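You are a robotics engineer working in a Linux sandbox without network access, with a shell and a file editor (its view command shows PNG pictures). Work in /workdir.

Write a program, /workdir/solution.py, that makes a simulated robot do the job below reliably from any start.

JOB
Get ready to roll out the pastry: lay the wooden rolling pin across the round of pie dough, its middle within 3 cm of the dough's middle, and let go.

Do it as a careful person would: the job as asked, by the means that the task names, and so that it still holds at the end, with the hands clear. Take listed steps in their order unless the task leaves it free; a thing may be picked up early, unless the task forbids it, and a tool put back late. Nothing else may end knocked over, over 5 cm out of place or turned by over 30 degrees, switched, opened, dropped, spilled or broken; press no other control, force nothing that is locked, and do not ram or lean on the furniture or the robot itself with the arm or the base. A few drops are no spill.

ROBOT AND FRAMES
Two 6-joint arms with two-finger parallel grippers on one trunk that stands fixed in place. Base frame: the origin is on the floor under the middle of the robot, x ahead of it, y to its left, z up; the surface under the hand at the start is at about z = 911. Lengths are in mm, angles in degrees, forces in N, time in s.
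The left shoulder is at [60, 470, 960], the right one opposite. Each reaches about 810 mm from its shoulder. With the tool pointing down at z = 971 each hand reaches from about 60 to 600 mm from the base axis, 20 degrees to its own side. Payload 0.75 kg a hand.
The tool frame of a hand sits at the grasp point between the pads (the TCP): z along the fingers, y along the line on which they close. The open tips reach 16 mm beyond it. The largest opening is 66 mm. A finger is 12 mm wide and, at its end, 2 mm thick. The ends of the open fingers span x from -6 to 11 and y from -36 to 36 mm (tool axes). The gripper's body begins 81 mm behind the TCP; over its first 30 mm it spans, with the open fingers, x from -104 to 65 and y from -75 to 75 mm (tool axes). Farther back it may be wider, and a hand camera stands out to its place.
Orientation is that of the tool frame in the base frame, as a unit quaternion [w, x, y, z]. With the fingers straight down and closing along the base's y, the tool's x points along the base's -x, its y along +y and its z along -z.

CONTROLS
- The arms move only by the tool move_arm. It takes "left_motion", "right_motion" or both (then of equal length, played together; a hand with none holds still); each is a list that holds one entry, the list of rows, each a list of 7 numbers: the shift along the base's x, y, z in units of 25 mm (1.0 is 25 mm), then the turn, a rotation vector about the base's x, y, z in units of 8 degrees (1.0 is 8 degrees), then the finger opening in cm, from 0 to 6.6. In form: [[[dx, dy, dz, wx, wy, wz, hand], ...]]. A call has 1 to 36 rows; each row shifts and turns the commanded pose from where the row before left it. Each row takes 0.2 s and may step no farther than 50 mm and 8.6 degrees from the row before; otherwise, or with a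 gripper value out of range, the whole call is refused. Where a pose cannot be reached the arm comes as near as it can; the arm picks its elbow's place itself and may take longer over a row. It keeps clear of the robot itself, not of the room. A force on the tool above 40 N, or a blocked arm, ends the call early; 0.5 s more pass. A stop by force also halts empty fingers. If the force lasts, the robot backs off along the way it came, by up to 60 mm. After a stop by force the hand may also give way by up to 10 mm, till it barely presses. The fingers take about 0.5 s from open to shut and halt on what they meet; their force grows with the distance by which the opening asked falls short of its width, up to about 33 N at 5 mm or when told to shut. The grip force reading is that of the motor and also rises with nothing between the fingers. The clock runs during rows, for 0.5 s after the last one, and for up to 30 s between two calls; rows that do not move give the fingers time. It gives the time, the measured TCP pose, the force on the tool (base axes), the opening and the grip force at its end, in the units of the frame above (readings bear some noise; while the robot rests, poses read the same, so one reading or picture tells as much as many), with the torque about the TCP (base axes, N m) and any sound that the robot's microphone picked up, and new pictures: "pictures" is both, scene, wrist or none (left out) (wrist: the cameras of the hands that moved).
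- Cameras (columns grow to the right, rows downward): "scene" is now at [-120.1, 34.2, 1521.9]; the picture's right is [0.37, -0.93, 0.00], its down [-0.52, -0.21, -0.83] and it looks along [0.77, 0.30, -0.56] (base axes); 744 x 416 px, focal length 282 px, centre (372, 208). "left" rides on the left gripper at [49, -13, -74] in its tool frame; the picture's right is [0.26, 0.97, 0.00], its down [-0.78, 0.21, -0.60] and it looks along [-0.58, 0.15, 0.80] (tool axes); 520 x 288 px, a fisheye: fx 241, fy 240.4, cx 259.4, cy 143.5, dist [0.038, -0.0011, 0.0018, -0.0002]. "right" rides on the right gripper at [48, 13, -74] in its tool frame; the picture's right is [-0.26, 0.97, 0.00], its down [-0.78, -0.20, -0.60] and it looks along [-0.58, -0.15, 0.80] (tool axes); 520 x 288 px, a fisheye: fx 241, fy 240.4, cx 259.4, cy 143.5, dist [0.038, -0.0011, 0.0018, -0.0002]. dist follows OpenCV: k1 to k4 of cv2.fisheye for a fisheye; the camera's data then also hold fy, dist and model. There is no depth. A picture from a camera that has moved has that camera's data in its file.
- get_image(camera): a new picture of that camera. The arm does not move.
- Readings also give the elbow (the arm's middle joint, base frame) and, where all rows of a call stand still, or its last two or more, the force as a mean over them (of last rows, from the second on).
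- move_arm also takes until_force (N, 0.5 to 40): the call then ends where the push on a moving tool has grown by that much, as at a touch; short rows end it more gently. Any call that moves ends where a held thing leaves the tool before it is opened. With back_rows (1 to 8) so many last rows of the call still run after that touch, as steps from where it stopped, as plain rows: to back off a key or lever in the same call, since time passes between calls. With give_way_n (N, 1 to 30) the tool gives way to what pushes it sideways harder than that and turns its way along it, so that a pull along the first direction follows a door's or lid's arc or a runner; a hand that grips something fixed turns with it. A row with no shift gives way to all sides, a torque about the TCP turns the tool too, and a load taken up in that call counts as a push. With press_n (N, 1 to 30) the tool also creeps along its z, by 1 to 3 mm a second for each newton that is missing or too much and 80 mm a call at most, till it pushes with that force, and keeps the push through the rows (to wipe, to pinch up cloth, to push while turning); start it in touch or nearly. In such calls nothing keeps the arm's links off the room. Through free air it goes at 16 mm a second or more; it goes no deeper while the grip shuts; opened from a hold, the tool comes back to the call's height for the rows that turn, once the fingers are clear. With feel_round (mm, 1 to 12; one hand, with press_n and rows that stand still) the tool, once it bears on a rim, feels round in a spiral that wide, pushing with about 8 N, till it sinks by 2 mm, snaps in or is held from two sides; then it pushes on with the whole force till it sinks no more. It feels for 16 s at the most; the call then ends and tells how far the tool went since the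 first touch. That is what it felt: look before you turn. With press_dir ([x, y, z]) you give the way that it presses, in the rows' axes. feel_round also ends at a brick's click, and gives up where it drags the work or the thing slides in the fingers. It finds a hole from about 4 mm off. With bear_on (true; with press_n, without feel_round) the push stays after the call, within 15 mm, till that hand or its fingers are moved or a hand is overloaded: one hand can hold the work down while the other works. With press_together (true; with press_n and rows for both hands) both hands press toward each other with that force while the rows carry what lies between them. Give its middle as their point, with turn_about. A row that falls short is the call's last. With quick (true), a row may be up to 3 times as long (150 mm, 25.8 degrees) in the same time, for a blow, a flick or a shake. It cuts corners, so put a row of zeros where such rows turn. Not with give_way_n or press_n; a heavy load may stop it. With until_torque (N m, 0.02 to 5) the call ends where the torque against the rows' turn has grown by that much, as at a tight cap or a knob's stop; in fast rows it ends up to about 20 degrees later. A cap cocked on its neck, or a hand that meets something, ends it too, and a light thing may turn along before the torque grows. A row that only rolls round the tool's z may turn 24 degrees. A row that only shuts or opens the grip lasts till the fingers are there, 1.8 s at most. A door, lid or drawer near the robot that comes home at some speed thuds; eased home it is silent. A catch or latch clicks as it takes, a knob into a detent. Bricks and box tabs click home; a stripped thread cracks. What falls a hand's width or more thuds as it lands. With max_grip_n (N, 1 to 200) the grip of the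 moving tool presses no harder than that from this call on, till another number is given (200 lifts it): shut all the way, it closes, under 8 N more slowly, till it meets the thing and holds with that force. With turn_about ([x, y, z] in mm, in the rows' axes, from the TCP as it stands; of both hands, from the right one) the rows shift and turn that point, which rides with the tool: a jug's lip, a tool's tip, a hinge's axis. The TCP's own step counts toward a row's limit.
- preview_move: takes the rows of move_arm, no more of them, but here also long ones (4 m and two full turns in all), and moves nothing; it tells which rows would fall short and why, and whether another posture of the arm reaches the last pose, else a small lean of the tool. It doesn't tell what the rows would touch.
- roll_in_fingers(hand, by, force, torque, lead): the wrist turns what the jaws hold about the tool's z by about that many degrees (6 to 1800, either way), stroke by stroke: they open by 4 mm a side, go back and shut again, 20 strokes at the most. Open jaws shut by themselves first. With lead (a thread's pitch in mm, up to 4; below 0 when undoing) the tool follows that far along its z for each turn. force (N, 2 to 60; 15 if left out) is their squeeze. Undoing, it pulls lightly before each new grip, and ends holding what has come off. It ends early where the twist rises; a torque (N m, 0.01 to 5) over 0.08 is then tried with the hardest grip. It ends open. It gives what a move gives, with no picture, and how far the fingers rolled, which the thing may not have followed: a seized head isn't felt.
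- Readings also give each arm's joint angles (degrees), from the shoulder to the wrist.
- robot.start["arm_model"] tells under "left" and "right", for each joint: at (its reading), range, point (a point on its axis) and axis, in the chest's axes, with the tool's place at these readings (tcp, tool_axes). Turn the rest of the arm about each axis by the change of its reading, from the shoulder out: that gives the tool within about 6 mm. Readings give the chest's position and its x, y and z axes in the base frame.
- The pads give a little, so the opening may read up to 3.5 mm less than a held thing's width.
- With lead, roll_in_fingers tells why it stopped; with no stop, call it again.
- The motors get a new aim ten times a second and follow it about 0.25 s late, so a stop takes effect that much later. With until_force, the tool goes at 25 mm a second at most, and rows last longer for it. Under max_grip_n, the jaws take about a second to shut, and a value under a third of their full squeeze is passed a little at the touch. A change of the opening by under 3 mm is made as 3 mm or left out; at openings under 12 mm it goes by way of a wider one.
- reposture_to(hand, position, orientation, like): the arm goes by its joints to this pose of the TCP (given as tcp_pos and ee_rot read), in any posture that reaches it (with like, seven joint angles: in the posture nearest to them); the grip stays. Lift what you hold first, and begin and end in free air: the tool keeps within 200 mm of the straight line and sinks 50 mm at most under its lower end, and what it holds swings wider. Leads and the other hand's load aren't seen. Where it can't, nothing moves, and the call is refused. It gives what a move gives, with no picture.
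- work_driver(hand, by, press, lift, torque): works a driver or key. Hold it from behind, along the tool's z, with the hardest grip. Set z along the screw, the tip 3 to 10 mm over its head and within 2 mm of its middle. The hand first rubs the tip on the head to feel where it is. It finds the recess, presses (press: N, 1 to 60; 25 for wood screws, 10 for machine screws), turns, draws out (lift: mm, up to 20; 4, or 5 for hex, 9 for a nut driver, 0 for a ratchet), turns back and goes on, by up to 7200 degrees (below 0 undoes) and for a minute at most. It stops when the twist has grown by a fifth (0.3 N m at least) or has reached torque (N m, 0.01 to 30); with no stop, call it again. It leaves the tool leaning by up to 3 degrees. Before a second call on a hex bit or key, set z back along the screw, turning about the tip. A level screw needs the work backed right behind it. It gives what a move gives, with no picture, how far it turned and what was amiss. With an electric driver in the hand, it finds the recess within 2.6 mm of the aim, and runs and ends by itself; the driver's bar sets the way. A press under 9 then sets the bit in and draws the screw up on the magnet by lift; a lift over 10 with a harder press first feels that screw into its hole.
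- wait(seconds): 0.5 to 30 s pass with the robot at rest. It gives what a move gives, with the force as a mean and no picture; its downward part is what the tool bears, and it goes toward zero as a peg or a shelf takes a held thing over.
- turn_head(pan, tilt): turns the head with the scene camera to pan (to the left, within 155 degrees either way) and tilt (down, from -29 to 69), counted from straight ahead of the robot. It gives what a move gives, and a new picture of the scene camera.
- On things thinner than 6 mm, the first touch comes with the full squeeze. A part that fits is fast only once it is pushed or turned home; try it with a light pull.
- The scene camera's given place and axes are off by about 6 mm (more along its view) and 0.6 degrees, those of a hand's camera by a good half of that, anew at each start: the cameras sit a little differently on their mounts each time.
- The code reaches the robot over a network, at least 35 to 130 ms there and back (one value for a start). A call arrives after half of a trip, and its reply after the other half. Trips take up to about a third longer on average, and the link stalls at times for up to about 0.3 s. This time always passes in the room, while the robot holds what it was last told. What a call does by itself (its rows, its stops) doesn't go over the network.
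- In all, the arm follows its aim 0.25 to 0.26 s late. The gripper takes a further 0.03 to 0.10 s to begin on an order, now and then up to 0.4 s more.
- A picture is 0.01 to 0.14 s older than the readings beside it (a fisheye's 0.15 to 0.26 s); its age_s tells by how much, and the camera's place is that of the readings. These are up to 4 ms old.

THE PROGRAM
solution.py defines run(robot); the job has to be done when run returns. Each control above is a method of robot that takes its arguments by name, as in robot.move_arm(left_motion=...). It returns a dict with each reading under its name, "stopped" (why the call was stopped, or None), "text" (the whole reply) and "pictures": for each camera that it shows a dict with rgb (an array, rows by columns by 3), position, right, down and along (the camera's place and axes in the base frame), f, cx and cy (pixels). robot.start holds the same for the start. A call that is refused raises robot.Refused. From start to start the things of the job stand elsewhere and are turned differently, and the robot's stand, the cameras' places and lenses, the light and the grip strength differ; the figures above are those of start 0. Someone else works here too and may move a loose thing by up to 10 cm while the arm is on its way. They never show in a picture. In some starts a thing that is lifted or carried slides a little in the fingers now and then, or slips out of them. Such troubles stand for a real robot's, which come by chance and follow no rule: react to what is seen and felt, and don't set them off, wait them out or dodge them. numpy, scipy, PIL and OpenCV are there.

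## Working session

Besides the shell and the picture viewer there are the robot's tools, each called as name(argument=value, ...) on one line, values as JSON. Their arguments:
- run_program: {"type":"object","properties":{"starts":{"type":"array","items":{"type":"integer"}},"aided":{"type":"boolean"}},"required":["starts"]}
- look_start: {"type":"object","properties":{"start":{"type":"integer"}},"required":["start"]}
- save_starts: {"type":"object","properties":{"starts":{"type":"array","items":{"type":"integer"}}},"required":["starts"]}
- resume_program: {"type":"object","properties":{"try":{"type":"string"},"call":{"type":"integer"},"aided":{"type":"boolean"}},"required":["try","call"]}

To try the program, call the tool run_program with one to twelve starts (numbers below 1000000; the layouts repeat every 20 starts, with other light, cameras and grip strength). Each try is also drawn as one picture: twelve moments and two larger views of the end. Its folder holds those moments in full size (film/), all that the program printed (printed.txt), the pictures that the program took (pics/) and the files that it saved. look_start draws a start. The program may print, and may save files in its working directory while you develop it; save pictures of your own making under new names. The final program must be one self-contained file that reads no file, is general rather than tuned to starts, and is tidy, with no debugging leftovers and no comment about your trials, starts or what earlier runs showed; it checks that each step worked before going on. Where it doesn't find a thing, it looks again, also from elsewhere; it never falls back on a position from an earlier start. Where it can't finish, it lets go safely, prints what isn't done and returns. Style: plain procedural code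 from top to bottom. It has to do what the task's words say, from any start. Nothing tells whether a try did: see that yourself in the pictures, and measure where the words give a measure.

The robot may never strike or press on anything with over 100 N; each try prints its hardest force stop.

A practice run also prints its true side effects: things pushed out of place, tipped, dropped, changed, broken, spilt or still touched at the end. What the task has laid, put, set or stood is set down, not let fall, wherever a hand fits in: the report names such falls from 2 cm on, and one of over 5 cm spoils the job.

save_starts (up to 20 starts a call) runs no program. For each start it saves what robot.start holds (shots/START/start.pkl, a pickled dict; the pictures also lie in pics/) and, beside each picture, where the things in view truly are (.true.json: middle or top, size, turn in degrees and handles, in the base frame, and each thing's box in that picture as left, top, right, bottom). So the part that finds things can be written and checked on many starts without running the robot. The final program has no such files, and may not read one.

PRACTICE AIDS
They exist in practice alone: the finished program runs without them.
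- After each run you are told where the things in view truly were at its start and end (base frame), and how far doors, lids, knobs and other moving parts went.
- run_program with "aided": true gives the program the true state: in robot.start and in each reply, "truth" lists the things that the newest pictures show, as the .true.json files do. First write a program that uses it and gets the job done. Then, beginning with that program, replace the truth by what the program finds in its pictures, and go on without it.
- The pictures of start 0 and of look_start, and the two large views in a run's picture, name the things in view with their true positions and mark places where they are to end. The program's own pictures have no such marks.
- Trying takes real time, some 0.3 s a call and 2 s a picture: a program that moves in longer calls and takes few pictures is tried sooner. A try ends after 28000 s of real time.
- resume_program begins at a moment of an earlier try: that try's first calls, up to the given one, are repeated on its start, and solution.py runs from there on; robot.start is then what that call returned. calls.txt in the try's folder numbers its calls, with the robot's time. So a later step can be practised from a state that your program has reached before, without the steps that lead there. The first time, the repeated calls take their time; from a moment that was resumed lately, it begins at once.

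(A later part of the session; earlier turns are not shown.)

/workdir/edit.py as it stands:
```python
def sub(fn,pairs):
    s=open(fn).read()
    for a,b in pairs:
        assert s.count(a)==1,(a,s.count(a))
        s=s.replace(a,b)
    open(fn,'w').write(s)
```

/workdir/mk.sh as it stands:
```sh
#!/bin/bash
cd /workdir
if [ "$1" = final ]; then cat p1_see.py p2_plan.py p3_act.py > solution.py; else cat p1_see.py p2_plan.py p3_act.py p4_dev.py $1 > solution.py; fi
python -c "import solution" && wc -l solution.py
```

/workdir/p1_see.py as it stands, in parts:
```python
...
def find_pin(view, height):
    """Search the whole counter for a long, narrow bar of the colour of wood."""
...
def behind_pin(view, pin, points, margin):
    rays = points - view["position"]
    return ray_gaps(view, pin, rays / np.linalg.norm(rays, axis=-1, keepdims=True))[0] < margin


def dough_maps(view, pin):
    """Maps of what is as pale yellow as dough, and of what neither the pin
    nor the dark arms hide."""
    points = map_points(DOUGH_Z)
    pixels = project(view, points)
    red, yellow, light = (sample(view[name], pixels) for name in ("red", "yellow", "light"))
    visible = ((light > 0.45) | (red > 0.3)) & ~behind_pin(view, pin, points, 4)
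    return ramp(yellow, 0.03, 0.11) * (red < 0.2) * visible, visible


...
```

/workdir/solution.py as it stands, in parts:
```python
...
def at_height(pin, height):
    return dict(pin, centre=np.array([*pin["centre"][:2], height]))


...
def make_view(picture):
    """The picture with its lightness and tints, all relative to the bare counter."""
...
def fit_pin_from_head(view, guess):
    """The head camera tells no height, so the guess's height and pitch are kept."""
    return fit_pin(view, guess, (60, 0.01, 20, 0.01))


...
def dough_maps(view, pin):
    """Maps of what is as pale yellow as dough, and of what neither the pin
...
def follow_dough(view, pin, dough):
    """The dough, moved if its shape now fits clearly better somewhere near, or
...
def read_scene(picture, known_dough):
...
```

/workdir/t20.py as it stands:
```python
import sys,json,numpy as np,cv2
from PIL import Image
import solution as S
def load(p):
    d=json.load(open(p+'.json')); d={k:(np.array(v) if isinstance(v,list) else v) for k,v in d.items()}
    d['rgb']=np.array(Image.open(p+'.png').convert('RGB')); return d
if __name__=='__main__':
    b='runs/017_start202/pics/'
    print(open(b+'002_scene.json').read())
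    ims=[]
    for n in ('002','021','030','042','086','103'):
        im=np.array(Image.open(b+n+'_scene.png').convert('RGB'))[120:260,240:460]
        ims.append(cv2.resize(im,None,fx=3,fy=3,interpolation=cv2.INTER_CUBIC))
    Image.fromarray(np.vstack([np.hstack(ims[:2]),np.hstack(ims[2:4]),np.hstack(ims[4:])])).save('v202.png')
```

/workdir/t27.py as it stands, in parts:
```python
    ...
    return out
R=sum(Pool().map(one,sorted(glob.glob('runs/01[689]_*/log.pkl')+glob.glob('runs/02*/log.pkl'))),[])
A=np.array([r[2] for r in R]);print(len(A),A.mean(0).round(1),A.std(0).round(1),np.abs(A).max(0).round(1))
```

run_program(starts=[7310,15311,48312,90313,123314,250315,377316,504317,731318,968319])

```text
start 7310: the program ran to its end; ended at 71 s after 45 calls; force stops 0; side effects: none; picture: runs/022_start7310/film.png
truly, at the start (base frame, mm): rolling pin middle [354.0, 161.0, 931.0], turned -90.0 degrees; pie dough middle [558.0, 78.0, 918.0]; cherry pie middle [371.0, 570.0, 939.0], turned -90.0 degrees; white pie dish middle [371.0, 570.0, 932.0], turned -90.0 degrees; oven mode dial middle [224.0, -362.0, 817.0], turned to 0.0 degrees (shut 0.0, open 270.0); front left hob knob middle [388.0, -428.0, 924.0], turned to 0.0 degrees (shut 0.0, open 180.0); baking unit top drawer middle [481.0, 240.0, 744.0], slid to 0.0 (shut 0.0, open 420.0); flour bowl middle [616.0, 530.0, 944.0], turned -90.0 degrees
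truly, at the end (base frame, mm): rolling pin middle [547.0, 80.0, 944.0], turned -96.0 degrees; pie dough middle [558.0, 78.0, 918.0]; front left hob knob middle [388.0, -428.0, 924.0], turned to 0.0 degrees (shut 0.0, open 180.0); cherry pie middle [371.0, 570.0, 939.0], turned -90.0 degrees; back left hob knob middle [388.0, -518.0, 924.0], turned to 0.0 degrees (shut 0.0, open 180.0); white pie dish middle [371.0, 570.0, 932.0], turned -90.0 degrees; back right hob knob middle [388.0, -608.0, 924.0], turned to 0.0 degrees (shut 0.0, open 180.0); front right hob knob middle [388.0, -698.0, 924.0], turned to 0.0 degrees (shut 0.0, open 180.0); oven mode dial middle [224.0, -362.0, 817.0], turned to 0.0 degrees (shut 0.0, open 270.0); flour bowl middle [616.0, 530.0, 944.0], turned -90.0 degrees; hob grate middle [624.0, -384.0, 931.0], turned -90.0 degrees; egg wash ramekin middle [576.0, 675.0, 933.0], turned -90.0 degrees; oven temperature dial middle [224.0, -702.0, 817.0], turned to 0.0 degrees (shut 0.0, open 260.0)
truly, parts that move: oven mode dial turns from 0 (shut) to 270 (open) degrees: 0 at the start, 0 to 0 on the way, 0 at the end; front left hob knob turns from 0 (shut) to 180 (open) degrees: 0 at the start, 0 to 0 on the way, 0 at the end; baking unit top drawer slides from 0 (shut) to 420 (open) mm: 0 at the start, 0 to 0 on the way, 0 at the end; back left hob knob turns from 0 (shut) to 180 (open) degrees: 0 at the start, 0 to 0 on the way, 0 at the end; back right hob knob turns from 0 (shut) to 180 (open) degrees: 0 at the start, 0 to 0 on the way, 0 at the end; front right hob knob turns from 0 (shut) to 180 (open) degrees: 0 at the start, 0 to 0 on the way, 0 at the end; oven temperature dial turns from 0 (shut) to 260 (open) degrees: 0 at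 the start, 0 to 0 on the way, 0 at the end
The pin lies across the dough, 8 mm from its middle.

start 15311: the program ran to its end; ended at 56 s after 38 calls; force stops 0; side effects: none; picture: runs/022_start15311/film.png
truly, at the start (base frame, mm): rolling pin middle [444.0, 116.0, 931.0], turned -90.0 degrees; pie dough middle [563.0, 249.0, 918.0]; front left hob knob middle [388.0, -428.0, 924.0], turned to 0.0 degrees (shut 0.0, open 180.0); back left hob knob middle [388.0, -518.0, 924.0], turned to 0.0 degrees (shut 0.0, open 180.0); back right hob knob middle [388.0, -608.0, 924.0], turned to 0.0 degrees (shut 0.0, open 180.0); front right hob knob middle [388.0, -698.0, 924.0], turned to 0.0 degrees (shut 0.0, open 180.0); cherry pie middle [475.0, 570.0, 939.0], turned -90.0 degrees; white pie dish middle [475.0, 570.0, 932.0], turned -90.0 degrees; oven mode dial middle [224.0, -362.0, 817.0], turned to 0.0 degrees (shut 0.0, open 270.0); baking unit top drawer middle [481.0, 240.0, 744.0], slid to 0.0 (shut 0.0, open 420.0); hob grate middle [624.0, -384.0, 931.0], turned -90.0 degrees; oven temperature dial middle [224.0, -702.0, 817.0], turned to 0.0 degrees (shut 0.0, open 260.0)
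truly, at the end (base frame, mm): rolling pin middle [574.0, 257.0, 944.0], turned -41.0 degrees; pie dough middle [563.0, 249.0, 918.0]; front left hob knob middle [388.0, -428.0, 924.0], turned to 0.0 degrees (shut 0.0, open 180.0); back left hob knob middle [388.0, -518.0, 924.0], turned to 0.0 degrees (shut 0.0, open 180.0); back right hob knob middle [388.0, -608.0, 924.0], turned to 0.0 degrees (shut 0.0, open 180.0); cherry pie middle [475.0, 570.0, 939.0], turned -90.0 degrees; white pie dish middle [475.0, 570.0, 932.0], turned -90.0 degrees; front right hob knob middle [388.0, -698.0, 924.0], turned to 0.0 degrees (shut 0.0, open 180.0); oven mode dial middle [224.0, -362.0, 817.0], turned to 0.0 degrees (shut 0.0, open 270.0); hob grate middle [624.0, -384.0, 931.0], turned -90.0 degrees; oven temperature dial middle [224.0, -702.0, 817.0], turned to 0.0 degrees (shut 0.0, open 260.0)
truly, parts that move: front left hob knob turns from 0 (shut) to 180 (open) degrees: 0 at the start, 0 to 0 on the way, 0 at the end; back left hob knob turns from 0 (shut) to 180 (open) degrees: 0 at the start, 0 to 0 on the way, 0 at the end; back right hob knob turns from 0 (shut) to 180 (open) degrees: 0 at the start, 0 to 0 on the way, 0 at the end; front right hob knob turns from 0 (shut) to 180 (open) degrees: 0 at the start, 0 to 0 on the way, 0 at the end; oven mode dial turns from 0 (shut) to 270 (open) degrees: 0 at the start, 0 to 0 on the way, 0 at the end; baking unit top drawer slides from 0 (shut) to 420 (open) mm: 0 at the start, 0 to 0 on the way, 0 at the end; oven temperature dial turns from 0 (shut) to 260 (open) degrees: 0 at the start, 0 to 0 on the way, 0 at the end
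The pin lies across the dough, 15 mm from its middle.

start 48312: the program ran to its end; ended at 68 s after 45 calls; force stops 0; side effects: none; picture: runs/022_start48312/film.png
truly, at the start (base frame, mm): rolling pin middle [347.0, 84.0, 931.0], turned -90.0 degrees; pie dough middle [534.0, 183.0, 918.0]; cherry pie middle [490.0, 520.0, 939.0], turned -90.0 degrees; white pie dish middle [490.0, 520.0, 932.0], turned -90.0 degrees; baking unit top drawer middle [481.0, 190.0, 744.0], slid to 0.0 (shut 0.0, open 420.0)
truly, at the end (base frame, mm): rolling pin middle [535.0, 184.0, 944.0], turned -132.0 degrees; pie dough middle [534.0, 183.0, 918.0]; front left hob knob middle [388.0, -478.0, 924.0], turned to 0.0 degrees (shut 0.0, open 180.0); back left hob knob middle [388.0, -568.0, 924.0], turned to 0.0 degrees (shut 0.0, open 180.0); cherry pie middle [490.0, 520.0, 939.0], turned -90.0 degrees; white pie dish middle [490.0, 520.0, 932.0], turned -90.0 degrees; back right hob knob middle [388.0, -658.0, 924.0], turned to 0.0 degrees (shut 0.0, open 180.0); oven mode dial middle [224.0, -412.0, 817.0], turned to 0.0 degrees (shut 0.0, open 270.0); front right hob knob middle [388.0, -748.0, 924.0], turned to 0.0 degrees (shut 0.0, open 180.0); hob grate middle [623.0, -434.0, 931.0], turned -90.0 degrees
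truly, parts that move: baking unit top drawer slides from 0 (shut) to 420 (open) mm: 0 at the start, 0 to 0 on the way, 0 at the end; front left hob knob turns from 0 (shut) to 180 (open) degrees: 0 at the start, 0 to 0 on the way, 0 at the end; back left hob knob turns from 0 (shut) to 180 (open) degrees: 0 at the start, 0 to 0 on the way, 0 at the end; back right hob knob turns from 0 (shut) to 180 (open) degrees: 0 at the start, 0 to 0 on the way, 0 at the end; oven mode dial turns from 0 (shut) to 270 (open) degrees: 0 at the start, 0 to 0 on the way, 0 at the end; front right hob knob turns from 0 (shut) to 180 (open) degrees: 0 at the start, 0 to 0 on the way, 0 at the end; oven temperature dial turns from 0 (shut) to 260 (open) degrees: 0 at the start, 0 to 0 on the way, 0 at the end
The pin lies across the dough, 2 mm from its middle.

start 90313: the program ran to its end; ended at 59 s after 35 calls; force stops 0; side effects: none; picture: runs/022_start90313/film.png
truly, at the start (base frame, mm): rolling pin middle [295.0, 122.0, 931.0], turned -90.0 degrees; pie dough middle [434.0, 25.0, 918.0]; cherry pie middle [373.0, 520.0, 939.0], turned -90.0 degrees; baking unit top drawer middle [481.0, 190.0, 744.0], slid to 0.0 (shut 0.0, open 420.0); white pie dish middle [373.0, 520.0, 932.0], turned -90.0 degrees; oven mode dial middle [224.0, -412.0, 817.0], turned to 0.0 degrees (shut 0.0, open 270.0); front left hob knob middle [388.0, -478.0, 924.0], turned to 0.0 degrees (shut 0.0, open 180.0)
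truly, at the end (base frame, mm): rolling pin middle [431.0, 21.0, 944.0], turned -111.0 degrees; pie dough middle [434.0, 25.0, 918.0]; cherry pie middle [373.0, 520.0, 939.0], turned -90.0 degrees; front left hob knob middle [388.0, -478.0, 924.0], turned to 0.0 degrees (shut 0.0, open 180.0); white pie dish middle [373.0, 520.0, 932.0], turned -90.0 degrees; back left hob knob middle [388.0, -568.0, 924.0], turned to 0.0 degrees (shut 0.0, open 180.0); back right hob knob middle [388.0, -658.0, 924.0], turned to 0.0 degrees (shut 0.0, open 180.0); oven mode dial middle [224.0, -412.0, 817.0], turned to 0.0 degrees (shut 0.0, open 270.0); front right hob knob middle [388.0, -748.0, 924.0], turned to 0.0 degrees (shut 0.0, open 180.0); flour bowl middle [618.0, 480.0, 944.0], turned -90.0 degrees; hob grate middle [624.0, -434.0, 931.0], turned -90.0 degrees; egg wash ramekin middle [578.0, 625.0, 933.0], turned -90.0 degrees; pastry strip middle [321.0, 846.0, 916.0]
truly, parts that move: baking unit top drawer slides from 0 (shut) to 420 (open) mm: 0 at the start, 0 to 0 on the way, 0 at the end; oven mode dial turns from 0 (shut) to 270 (open) degrees: 0 at the start, 0 to 0 on the way, 0 at the end; front left hob knob turns from 0 (shut) to 180 (open) degrees: 0 at the start, 0 to 0 on the way, 0 at the end; back left hob knob turns from 0 (shut) to 180 (open) degrees: 0 at the start, 0 to 0 on the way, 0 at the end; back right hob knob turns from 0 (shut) to 180 (open) degrees: 0 at the start, 0 to 0 on the way, 0 at the end; front right hob knob turns from 0 (shut) to 180 (open) degrees: 0 at the start, 0 to 0 on the way, 0 at the end
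The pin lies across the dough, 4 mm from its middle.

start 123314: the program ran to its end; ended at 58 s after 38 calls; force stops 0; side effects: none; picture: runs/022_start123314/film.png
truly, at the start (base frame, mm): rolling pin middle [398.0, -40.0, 931.0], turned -90.0 degrees; pie dough middle [674.0, -56.0, 918.0]; cherry pie middle [485.0, 387.0, 939.0], turned -90.0 degrees; white pie dish middle [485.0, 387.0, 932.0], turned -90.0 degrees
truly, at the end (base frame, mm): rolling pin middle [666.0, -60.0, 943.0], turned -84.0 degrees; pie dough middle [673.0, -56.0, 918.0]; front left hob knob middle [438.0, -578.0, 924.0], turned to 0.0 degrees (shut 0.0, open 180.0); cherry pie middle [485.0, 387.0, 939.0], turned -90.0 degrees; white pie dish middle [485.0, 387.0, 932.0], turned -90.0 degrees; back left hob knob middle [438.0, -668.0, 924.0], turned to 0.0 degrees (shut 0.0, open 180.0); oven mode dial middle [274.0, -512.0, 817.0], turned to 0.0 degrees (shut 0.0, open 270.0); pastry strip middle [386.0, 714.0, 916.0]; pastry strip middle [433.0, 713.0, 916.0]; pastry strip middle [478.0, 717.0, 916.0]; back right hob knob middle [438.0, -758.0, 924.0], turned to 0.0 degrees (shut 0.0, open 180.0); pastry strip middle [526.0, 714.0, 916.0]; baking sheet middle [550.0, 715.0, 919.0], turned 0.0 degrees; hob grate middle [673.0, -534.0, 931.0], turned -90.0 degrees
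truly, parts that move: front left hob knob turns from 0 (shut) to 180 (open) degrees: 0 at the start, 0 to 0 on the way, 0 at the end; back left hob knob turns from 0 (shut) to 180 (open) degrees: 0 at the start, 0 to 0 on the way, 0 at the end; oven mode dial turns from 0 (shut) to 270 (open) degrees: 0 at the start, 0 to 0 on the way, 0 at the end; back right hob knob turns from 0 (shut) to 180 (open) degrees: 0 at the start, 0 to 0 on the way, 0 at the end; baking unit top drawer slides from 0 (shut) to 420 (open) mm: 0 at the start, 0 to 0 on the way, 0 at the end
The pin lies across the dough, 10 mm from its middle.

start 250315: the program ran to its end; ended at 52 s after 36 calls; force stops 0; side effects: none; picture: runs/022_start250315/film.png
truly, at the start (base frame, mm): rolling pin middle [337.0, 112.0, 931.0], turned -90.0 degrees; pie dough middle [461.0, 96.0, 918.0]; cherry pie middle [358.0, 520.0, 939.0], turned -90.0 degrees; white pie dish middle [358.0, 520.0, 932.0], turned -90.0 degrees; baking unit top drawer middle [481.0, 190.0, 744.0], slid to 0.0 (shut 0.0, open 420.0)
truly, at the end (base frame, mm): rolling pin middle [461.0, 98.0, 944.0], turned -100.0 degrees; pie dough middle [461.0, 97.0, 918.0]; cherry pie middle [358.0, 520.0, 939.0], turned -90.0 degrees; white pie dish middle [358.0, 520.0, 932.0], turned -90.0 degrees; front left hob knob middle [388.0, -478.0, 924.0], turned to 0.0 degrees (shut 0.0, open 180.0); back left hob knob middle [388.0, -568.0, 924.0], turned to 0.0 degrees (shut 0.0, open 180.0); back right hob knob middle [388.0, -658.0, 924.0], turned to 0.0 degrees (shut 0.0, open 180.0); oven mode dial middle [224.0, -412.0, 817.0], turned to 0.0 degrees (shut 0.0, open 270.0); flour bowl middle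 [603.0, 480.0, 944.0], turned -90.0 degrees; front right hob knob middle [388.0, -748.0, 924.0], turned to 0.0 degrees (shut 0.0, open 180.0); egg wash ramekin middle [563.0, 625.0, 933.0], turned -90.0 degrees; hob grate middle [623.0, -434.0, 931.0], turned -90.0 degrees
truly, parts that move: baking unit top drawer slides from 0 (shut) to 420 (open) mm: 0 at the start, 0 to 0 on the way, 0 at the end; front left hob knob turns from 0 (shut) to 180 (open) degrees: 0 at the start, 0 to 0 on the way, 0 at the end; back left hob knob turns from 0 (shut) to 180 (open) degrees: 0 at the start, 0 to 0 on the way, 0 at the end; back right hob knob turns from 0 (shut) to 180 (open) degrees: 0 at the start, 0 to 0 on the way, 0 at the end; oven mode dial turns from 0 (shut) to 270 (open) degrees: 0 at the start, 0 to 0 on the way, 0 at the end; front right hob knob turns from 0 (shut) to 180 (open) degrees: 0 at the start, 0 to 0 on the way, 0 at the end; oven temperature dial turns from 0 (shut) to 260 (open) degrees: 0 at the start, 0 to 0 on the way, 0 at the end; baking unit middle drawer slides from 0 (shut) to 420 (open) mm: 0 at the start, 0 to 0 on the way, 0 at the end
The pin lies across the dough, 3 mm from its middle.

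start 377316: the program ran to its end; ended at 53 s after 35 calls; force stops 0; side effects: none; picture: runs/022_start377316/film.png
truly, at the start (base frame, mm): rolling pin middle [307.0, 33.0, 931.0], turned -90.0 degrees; pie dough middle [523.0, 106.0, 918.0]; cherry pie middle [402.0, 520.0, 939.0], turned -90.0 degrees; baking unit top drawer middle [481.0, 190.0, 744.0], slid to 0.0 (shut 0.0, open 420.0); white pie dish middle [402.0, 520.0, 932.0], turned -90.0 degrees
truly, at the end (base frame, mm): rolling pin middle [528.0, 103.0, 944.0], turned -102.0 degrees; pie dough middle [523.0, 106.0, 918.0]; cherry pie middle [402.0, 520.0, 939.0], turned -90.0 degrees; front left hob knob middle [388.0, -478.0, 924.0], turned to 0.0 degrees (shut 0.0, open 180.0); white pie dish middle [402.0, 520.0, 932.0], turned -90.0 degrees; back left hob knob middle [388.0, -568.0, 924.0], turned to 0.0 degrees (shut 0.0, open 180.0); back right hob knob middle [388.0, -658.0, 924.0], turned to 0.0 degrees (shut 0.0, open 180.0); oven mode dial middle [224.0, -412.0, 817.0], turned to 0.0 degrees (shut 0.0, open 270.0); front right hob knob middle [388.0, -748.0, 924.0], turned to 0.0 degrees (shut 0.0, open 180.0); hob grate middle [623.0, -434.0, 931.0], turned -90.0 degrees; flour bowl middle [647.0, 480.0, 944.0], turned -90.0 degrees; egg wash ramekin middle [607.0, 625.0, 933.0], turned -90.0 degrees
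truly, parts that move: baking unit top drawer slides from 0 (shut) to 420 (open) mm: 0 at the start, 0 to 0 on the way, 0 at the end; front left hob knob turns from 0 (shut) to 180 (open) degrees: 0 at the start, 0 to 0 on the way, 0 at the end; back left hob knob turns from 0 (shut) to 180 (open) degrees: 0 at the start, 0 to 0 on the way, 0 at the end; back right hob knob turns from 0 (shut) to 180 (open) degrees: 0 at the start, 0 to 0 on the way, 0 at the end; oven mode dial turns from 0 (shut) to 270 (open) degrees: 0 at the start, 0 to 0 on the way, 0 at the end; front right hob knob turns from 0 (shut) to 180 (open) degrees: 0 at the start, 0 to 0 on the way, 0 at the end
The pin lies across the dough, 7 mm from its middle.

start 504317: the program ran to its end; ended at 53 s after 36 calls; force stops 0; side effects: none; picture: runs/022_start504317/film.png
truly, at the start (base frame, mm): rolling pin middle [329.0, 198.0, 931.0], turned -90.0 degrees; pie dough middle [453.0, 189.0, 918.0]; back left hob knob middle [388.0, -468.0, 924.0], turned to 0.0 degrees (shut 0.0, open 180.0); front left hob knob middle [388.0, -378.0, 924.0], turned to 0.0 degrees (shut 0.0, open 180.0); back right hob knob middle [388.0, -558.0, 924.0], turned to 0.0 degrees (shut 0.0, open 180.0); cherry pie middle [363.0, 620.0, 939.0], turned -90.0 degrees; white pie dish middle [363.0, 620.0, 932.0], turned -90.0 degrees; front right hob knob middle [388.0, -648.0, 924.0], turned to 0.0 degrees (shut 0.0, open 180.0); oven mode dial middle [224.0, -312.0, 817.0], turned to 0.0 degrees (shut 0.0, open 270.0); flour bowl middle [608.0, 580.0, 944.0], turned -90.0 degrees; oven temperature dial middle [224.0, -652.0, 817.0], turned to 0.0 degrees (shut 0.0, open 260.0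); baking unit top drawer middle [481.0, 290.0, 744.0], slid to 0.0 (shut 0.0, open 420.0); hob grate middle [624.0, -334.0, 931.0], turned -90.0 degrees; pastry ruler middle [717.0, 410.0, 911.0], turned 165.0 degrees; hob grate middle [624.0, -692.0, 931.0], turned -90.0 degrees
truly, at the end (base frame, mm): rolling pin middle [458.0, 190.0, 945.0], turned -104.0 degrees; pie dough middle [453.0, 189.0, 918.0]; back left hob knob middle [388.0, -468.0, 924.0], turned to 0.0 degrees (shut 0.0, open 180.0); cherry pie middle [363.0, 620.0, 939.0], turned -90.0 degrees; back right hob knob middle [388.0, -558.0, 924.0], turned to 0.0 degrees (shut 0.0, open 180.0); front left hob knob middle [388.0, -378.0, 924.0], turned to 0.0 degrees (shut 0.0, open 180.0); white pie dish middle [363.0, 620.0, 932.0], turned -90.0 degrees; front right hob knob middle [388.0, -648.0, 924.0], turned to 0.0 degrees (shut 0.0, open 180.0); flour bowl middle [608.0, 580.0, 944.0], turned -90.0 degrees; oven mode dial middle [224.0, -312.0, 817.0], turned to 0.0 degrees (shut 0.0, open 270.0); oven temperature dial middle [224.0, -652.0, 817.0], turned to 0.0 degrees (shut 0.0, open 260.0); hob grate middle [624.0, -334.0, 931.0], turned -90.0 degrees; egg wash ramekin middle [568.0, 725.0, 933.0], turned -90.0 degrees
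truly, parts that move: back left hob knob turns from 0 (shut) to 180 (open) degrees: 0 at the start, 0 to 0 on the way, 0 at the end; front left hob knob turns from 0 (shut) to 180 (open) degrees: 0 at the start, 0 to 0 on the way, 0 at the end; back right hob knob turns from 0 (shut) to 180 (open) degrees: 0 at the start, 0 to 0 on the way, 0 at the end; front right hob knob turns from 0 (shut) to 180 (open) degrees: 0 at the start, 0 to 0 on the way, 0 at the end; oven mode dial turns from 0 (shut) to 270 (open) degrees: 0 at the start, 0 to 0 on the way, 0 at the end; oven temperature dial turns from 0 (shut) to 260 (open) degrees: 0 at the start, 0 to 0 on the way, 0 at the end; baking unit top drawer slides from 0 (shut) to 420 (open) mm: 0 at the start, 0 to 0 on the way, 0 at the end
The pin lies across the dough, 9 mm from its middle.

start 731318: the program ran to its end; ended at 59 s after 39 calls; force stops 0; side effects: none; picture: runs/022_start731318/film.png
truly, at the start (base frame, mm): rolling pin middle [394.0, 172.0, 931.0], turned -90.0 degrees; pie dough middle [565.0, 20.0, 918.0]; oven mode dial middle [274.0, -362.0, 817.0], turned to 0.0 degrees (shut 0.0, open 270.0); front left hob knob middle [438.0, -428.0, 924.0], turned to 0.0 degrees (shut 0.0, open 180.0); cherry pie middle [431.0, 570.0, 939.0], turned -90.0 degrees; baking unit top drawer middle [531.0, 240.0, 744.0], slid to 0.0 (shut 0.0, open 420.0); white pie dish middle [431.0, 570.0, 932.0], turned -90.0 degrees
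truly, at the end (base frame, mm): rolling pin middle [564.0, 18.0, 944.0], turned -133.0 degrees; pie dough middle [565.0, 20.0, 918.0]; cherry pie middle [431.0, 570.0, 939.0], turned -90.0 degrees; front left hob knob middle [438.0, -428.0, 924.0], turned to 0.0 degrees (shut 0.0, open 180.0); back left hob knob middle [438.0, -518.0, 924.0], turned to 0.0 degrees (shut 0.0, open 180.0); white pie dish middle [431.0, 570.0, 932.0], turned -90.0 degrees; back right hob knob middle [438.0, -608.0, 924.0], turned to 0.0 degrees (shut 0.0, open 180.0); front right hob knob middle [438.0, -698.0, 924.0], turned to 0.0 degrees (shut 0.0, open 180.0); oven mode dial middle [274.0, -362.0, 817.0], turned to 0.0 degrees (shut 0.0, open 270.0); oven temperature dial middle [274.0, -702.0, 817.0], turned to 0.0 degrees (shut 0.0, open 260.0); hob grate middle [674.0, -384.0, 931.0], turned -90.0 degrees; flour bowl middle [676.0, 530.0, 944.0], turned -90.0 degrees
truly, parts that move: oven mode dial turns from 0 (shut) to 270 (open) degrees: 0 at the start, 0 to 0 on the way, 0 at the end; front left hob knob turns from 0 (shut) to 180 (open) degrees: 0 at the start, 0 to 0 on the way, 0 at the end; baking unit top drawer slides from 0 (shut) to 420 (open) mm: 0 at the start, 0 to 0 on the way, 0 at the end; back left hob knob turns from 0 (shut) to 180 (open) degrees: 0 at the start, 0 to 0 on the way, 0 at the end; back right hob knob turns from 0 (shut) to 180 (open) degrees: 0 at the start, 0 to 0 on the way, 0 at the end; front right hob knob turns from 0 (shut) to 180 (open) degrees: 0 at the start, 0 to 0 on the way, 0 at the end; oven temperature dial turns from 0 (shut) to 260 (open) degrees: 0 at the start, 0 to 0 on the way, 0 at the end
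The pin lies across the dough, 4 mm from its middle.

start 968319: the program ran to its end; ended at 57 s after 36 calls; force stops 0; side effects: none; picture: runs/022_start968319/film.png
truly, at the start (base frame, mm): rolling pin middle [299.0, 59.0, 931.0], turned -90.0 degrees; pie dough middle [635.0, 166.0, 918.0]; cherry pie middle [435.0, 561.0, 939.0], turned -90.0 degrees; white pie dish middle [435.0, 561.0, 932.0], turned -90.0 degrees; baking unit top drawer middle [481.0, 190.0, 744.0], slid to 0.0 (shut 0.0, open 420.0)
truly, at the end (base frame, mm): rolling pin middle [641.0, 165.0, 944.0], turned -106.0 degrees; pie dough middle [635.0, 166.0, 918.0]; front left hob knob middle [388.0, -478.0, 924.0], turned to 0.0 degrees (shut 0.0, open 180.0); cherry pie middle [435.0, 561.0, 939.0], turned -90.0 degrees; back left hob knob middle [388.0, -568.0, 924.0], turned to 0.0 degrees (shut 0.0, open 180.0); white pie dish middle [435.0, 561.0, 932.0], turned -90.0 degrees; back right hob knob middle [388.0, -658.0, 924.0], turned to 0.0 degrees (shut 0.0, open 180.0); oven mode dial middle [224.0, -412.0, 817.0], turned to 0.0 degrees (shut 0.0, open 270.0); front right hob knob middle [388.0, -748.0, 924.0], turned to 0.0 degrees (shut 0.0, open 180.0); hob grate middle [623.0, -434.0, 931.0], turned -90.0 degrees
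truly, parts that move: baking unit top drawer slides from 0 (shut) to 420 (open) mm: 0 at the start, 0 to 0 on the way, 0 at the end; front left hob knob turns from 0 (shut) to 180 (open) degrees: 0 at the start, 0 to 0 on the way, 0 at the end; back left hob knob turns from 0 (shut) to 180 (open) degrees: 0 at the start, 0 to 0 on the way, 0 at the end; back right hob knob turns from 0 (shut) to 180 (open) degrees: 0 at the start, 0 to 0 on the way, 0 at the end; oven mode dial turns from 0 (shut) to 270 (open) degrees: 0 at the start, 0 to 0 on the way, 0 at the end; front right hob knob turns from 0 (shut) to 180 (open) degrees: 0 at the start, 0 to 0 on the way, 0 at the end; oven temperature dial turns from 0 (shut) to 260 (open) degrees: 0 at the start, 0 to 0 on the way, 0 at the end
The pin lies across the dough, 9 mm from its middle.
```

```bash
cd /workdir && cp solution.py good_v2.py && python - <<'E'
import glob,numpy as np,cv2
from PIL import Image
ims=[]
for d in sorted(glob.glob('runs/02[12]_*'),key=lambda d:int(d.split('start')[1])):
    p=sorted(glob.glob(d+'/pics/*_scene.png'))[-1]
    im=cv2.resize(np.array(Image.open(p).convert('RGB'))[120:270,220:480],None,fx=1.25,fy=1.25,interpolation=cv2.INTER_CUBIC)
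    cv2.putText(im,d.split('start')[1],(4,182),0,0.55,(255,255,0),2);ims.append(im)
    assert open(d+'/solution.py').read()==open('solution.py').read()
Image.fromarray(np.vstack([np.hstack(ims[i:i+4]) for i in range(0,20,4)])).save('ends.png')
rows=[]
for d in ('021_start302','022_start7310','022_start48312'):
    ps=sorted(glob.glob(f'runs/{d}/pics/*_scene.png'))[-6:]
    rows.append(np.hstack([cv2.resize(np.array(Image.open(p).convert('RGB'))[130:240,290:410],None,fx=1.8,fy=1.8,interpolation=cv2.INTER_CUBIC) for p in ps]))
    print(d,' '.join(l.split()[1]+('*' if 'image' in l else '') for l in open(f'runs/{d}/calls.txt')))
Image.fromarray(np.vstack(rows)).save('longer.png')
E
grep -n -i -E "truth|pickle|open\(|start [0-9]|trial|debug" solution.py; grep -n "#" solution.py
```

```text
021_start302 3.0 4.2 8.4 9.4 10.5 13.6 14.7 16.1 17.0 19.0 20.1 21.5 22.5 24.0 25.2 26.2 27.1 28.8 28.9* 29.3* 30.5 32.6 34.3 35.1 36.5 37.5 38.3 38.5* 42.5 46.1 46.2* 46.6* 48.1 49.1 50.1 51.0 51.1* 55.2 58.8 58.9* 61.0 61.8 62.9 63.9 64.9 66.9 69.7 70.8
022_start7310 3.4 4.6 8.4 9.4 10.4 12.0 13.0 15.1 16.1 18.0 19.0 19.8 20.8 22.2 23.4 24.4 24.5* 25.8 27.8 29.4 30.8 32.0 32.1* 36.1 39.7 43.3 43.4* 43.6* 45.1 46.1 47.1 48.2 48.3* 52.3 55.9 59.5 59.6* 61.1 61.9 62.7 63.7 64.7 66.5 69.7 70.8
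022_start48312 3.0 4.3 8.4 9.4 10.4 12.5 13.4 15.4 16.4 18.7 19.8 21.2 22.5 23.5 23.7* 24.8 26.3 27.1 28.5 30.0 31.7 33.5 34.4 35.2 36.1 36.3* 37.5 38.8 39.8 41.3 42.4 43.2 43.4* 47.3 50.9 54.6 54.7* 57.3 58.1 59.0 60.1 61.1 63.0 67.0 68.2
16:# The things. A "pin" is a dict of its centre, its yaw (towards its left end)
17:# and its pitch; one that is held also has its roll about its own axis.
28:# The robot.
42:# The job.
48:# The map of the counter.
53:# ---------------------------------------------------------------- seeing
112:        # A burnt-out channel is taken to be as bright as the brightest one.
186:    # What is as dark as the arms counts neither for nor against the pin.
352:# -------------------------------------------------------------- planning
463:# ---------------------------------------------------------------- moving
464:# "now" always holds the robot's newest reply.
519:            # The hands keep their spacing, so that they never pull against each other.
552:# ------------------------------------------------------------- the steps
553:# A "scene" holds the pin, the dough and the map of the free room around them.
554:# A step returns what went wrong, or None.
620:    # One camera tells height and pitch poorly, so these corrections are bounded.
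638:        # One hand has to hit the balance point, so it first looks at the pin's end.
721:            # Two hands hide the pin's ends, so only the error across it is known.
```

View /workdir/ends.png

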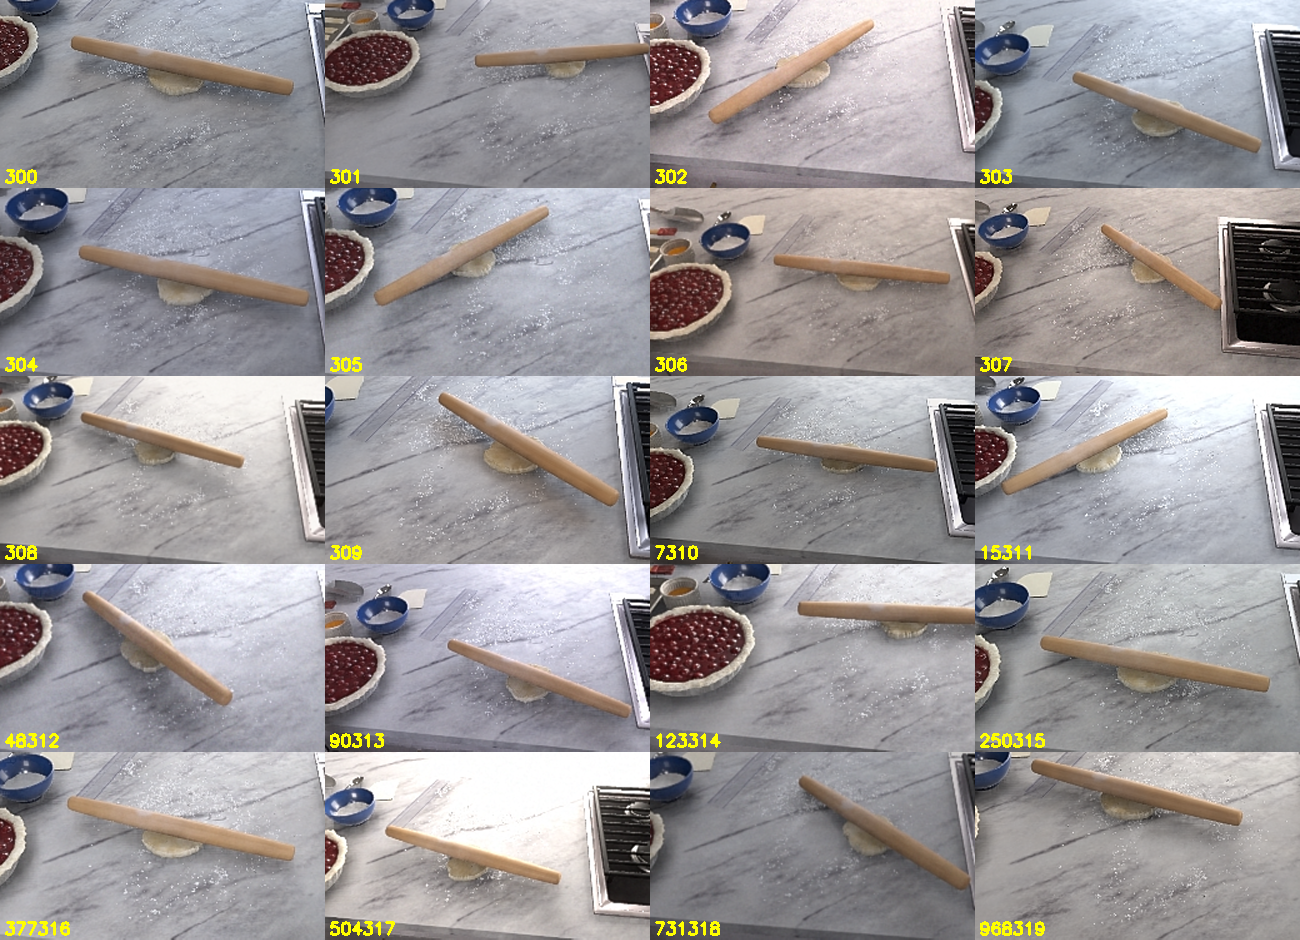

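View /workdir/longer.png

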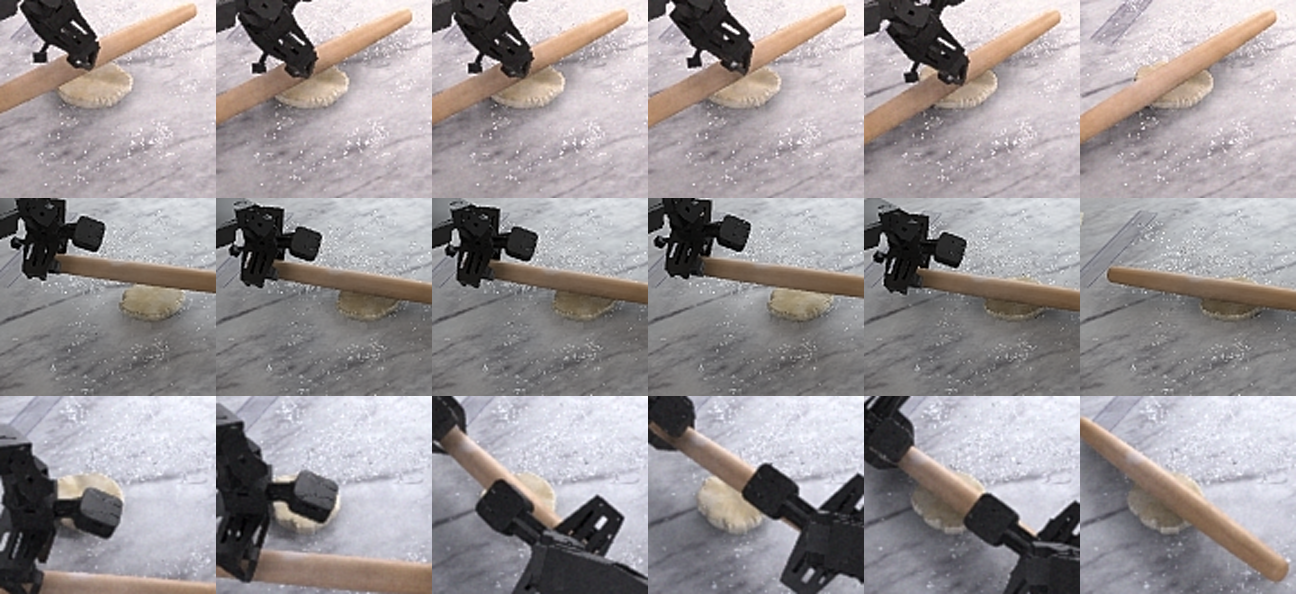

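```bash
cd /workdir && cat > t28.py <<'E'
import glob,numpy as np,cv2
from PIL import Image
import solution as S
from t20 import load
ps=[p[:-4] for p in sorted(glob.glob('runs/022_start48312/pics/*_scene.png'))];print([p[-9:-6] for p in ps])
sc=S.read_scene(load(ps[1]),None);print(sc['pin'],sc['dough']['centre'])
v=S.make_view(load(ps[4]))
seen=S.fit_pin_from_head(v,sc['pin']);print('seen',seen)
print(S.follow_dough(v,seen or sc['pin'],sc['dough'])['centre'])
r=S.at_height(sc['pin'],S.CARRY_Z);s2=S.fit_pin_from_head(v,r);print('raised',s2,S.follow_dough(v,s2 or r,sc['dough'])['centre'])
pale,vis=S.dough_maps(v,seen or sc['pin'])
m=(np.dstack([pale,pale,vis*.5])*255).astype('u1')[40:240,200:440][::-1,::-1]
a=cv2.resize(v['rgb'][120:270,230:430],None,fx=4,fy=4,interpolation=cv2.INTER_CUBIC)
Image.fromarray(np.hstack([a,cv2.resize(m,(720,600),interpolation=0)])).save('v483.png')
E
python t28.py
```

```text
['000', '002', '006', '010', '017', '030', '038', '043', '053']
{'centre': array([342.39540308,  74.95453659, 931.00000215]), 'yaw': np.float64(90.54037426556062), 'pitch': np.float64(8.664577920088517e-08)} [530.  175.  921.5]
seen {'centre': array([377.61428048,  98.78690761, 931.00000444]), 'yaw': np.float64(89.70955321549056), 'pitch': np.float64(-6.146645721674333e-07)}
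[517.5 205.  921.5]
raised {'centre': array([343.73865419,  74.96720559, 971.00000025]), 'yaw': np.float64(89.8066826386857), 'pitch': np.float64(6.202610654853537e-07)} [517.5 205.  921.5]
```

View /workdir/v483.png

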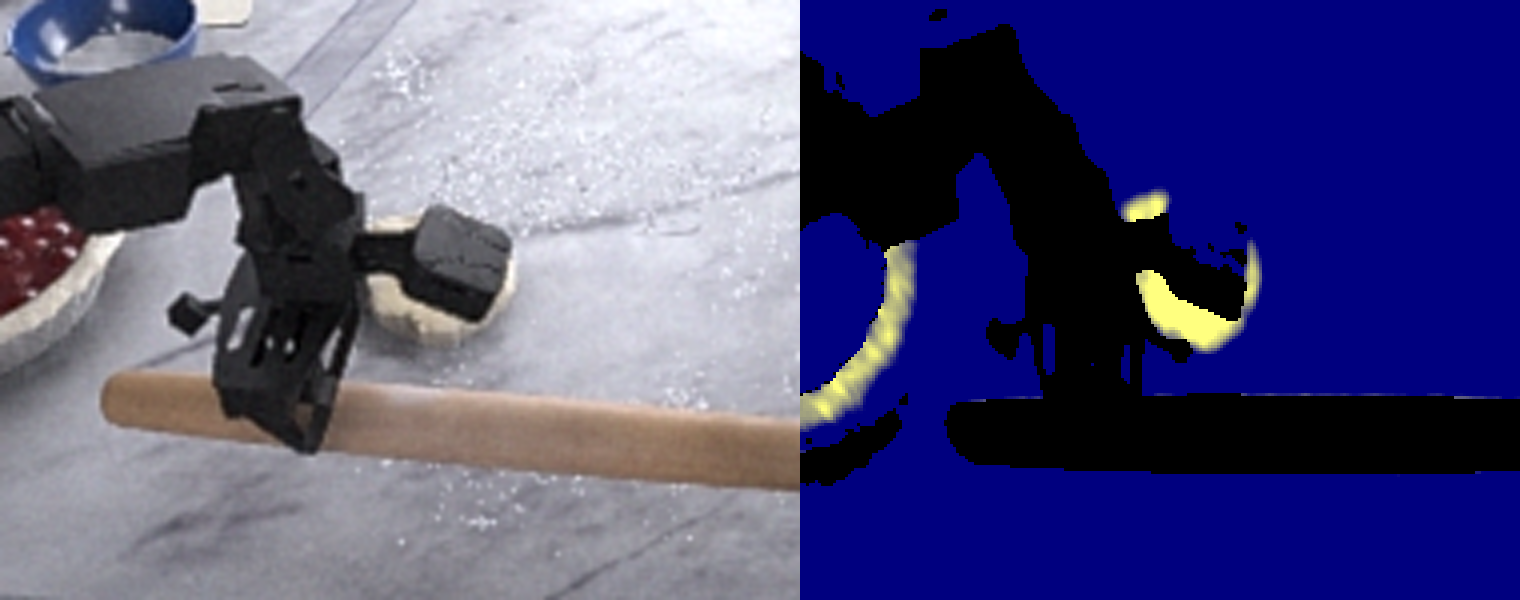

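```bash
cd /workdir && cat > t29.py <<'E'
import glob,numpy as np,types,json
from multiprocessing import Pool
from t20 import load
src=open('good_v2.py').read()
old='''    visible = ((light > 0.45) | (red > 0.3)) & ~behind_pin(view, pin, points, 4)'''
M=[]
for th in (0.45,0.55,0.62,0.7):
    s=src.replace(old,'''    visible = ((light > np.where(yellow > 0.07, 0.45, %g)) | (red > 0.3)) & ~behind_pin(view, pin, points, 4)'''%th)
    assert s!=src
    m=types.ModuleType('m');exec(s,m.__dict__);M.append(m)
S=M[0]
def one(d):
    rng=np.random.default_rng(len(d)+int(d.split('start')[1]))
    ps=[p[:-4] for p in sorted(glob.glob(d+'/pics/*_scene.png'))][1:]
    if len(ps)<3: return []
    sc=S.read_scene(load(ps[0]),None);out=[]
    for p in ps[1:]:
        v=S.make_view(load(p));pin=S.find_pin(v,950.)
        if pin is None: continue
        a=rng.uniform(0,6.3);off=np.array([np.cos(a),np.sin(a),0])*rng.uniform(30,100)
        row=[]
        for m in M:
            for o in (0,off):
                r=m.follow_dough(v,pin,dict(sc['dough'],centre=sc['dough']['centre']+o))
                row.append(999 if r is None else np.linalg.norm(r['centre']-sc['dough']['centre']))
        out.append((p[5:],np.round(row)))
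    return out
R=sum(Pool().map(one,sorted(glob.glob('runs/01[5789]_*')+glob.glob('runs/02*'))),[])
A=np.array([r[1] for r in R]);print(len(A),'>6:',(A>6).sum(0),'>12:',(A>12).sum(0),'none',(A==999).sum(0))
for r in R:
    if r[1][::2].max()>8: print(*r)
E
time python t29.py
```

```text
Still running in the background as job /tmp/bash_jobs.1000/d2b2d34d112e (pid 6013).
```

```bash
cat /tmp/bash_jobs.1000/d2b2d34d112e/stdout | head -50
```

```text
468 >6: [ 3 14  1 13  1 11  0 22] >12: [ 3  5  1  4  1  2  0 10] none [0 0 0 0 0 0 0 0]
017_start208/pics/010_scene [22. 28.  0. 15.  0.  5.  0.  4.]
018_start228/pics/009_scene [25. 29. 23. 29. 23. 29.  0. 23.]
022_start48312/pics/017_scene [32. 60.  0. 32.  0.  6.  0.  4.]
```

```bash
cd /workdir && python - <<'E'
from edit import sub
sub('p1_see.py',[('''    visible = ((light > 0.45) | (red > 0.3)) & ~behind_pin(view, pin, points, 4)''',
'''    arms = (light < np.where(yellow > 0.07, 0.45, 0.62)) & (red < 0.3)
    visible = ~arms & ~behind_pin(view, pin, points, 4)''')])
E
./mk.sh final; cp solution.py good_v3.py; diff good_v2.py good_v3.py
```

```text
760 solution.py
264c264,265
<     visible = ((light > 0.45) | (red > 0.3)) & ~behind_pin(view, pin, points, 4)
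---
>     arms = (light < np.where(yellow > 0.07, 0.45, 0.62)) & (red < 0.3)
>     visible = ~arms & ~behind_pin(view, pin, points, 4)
```

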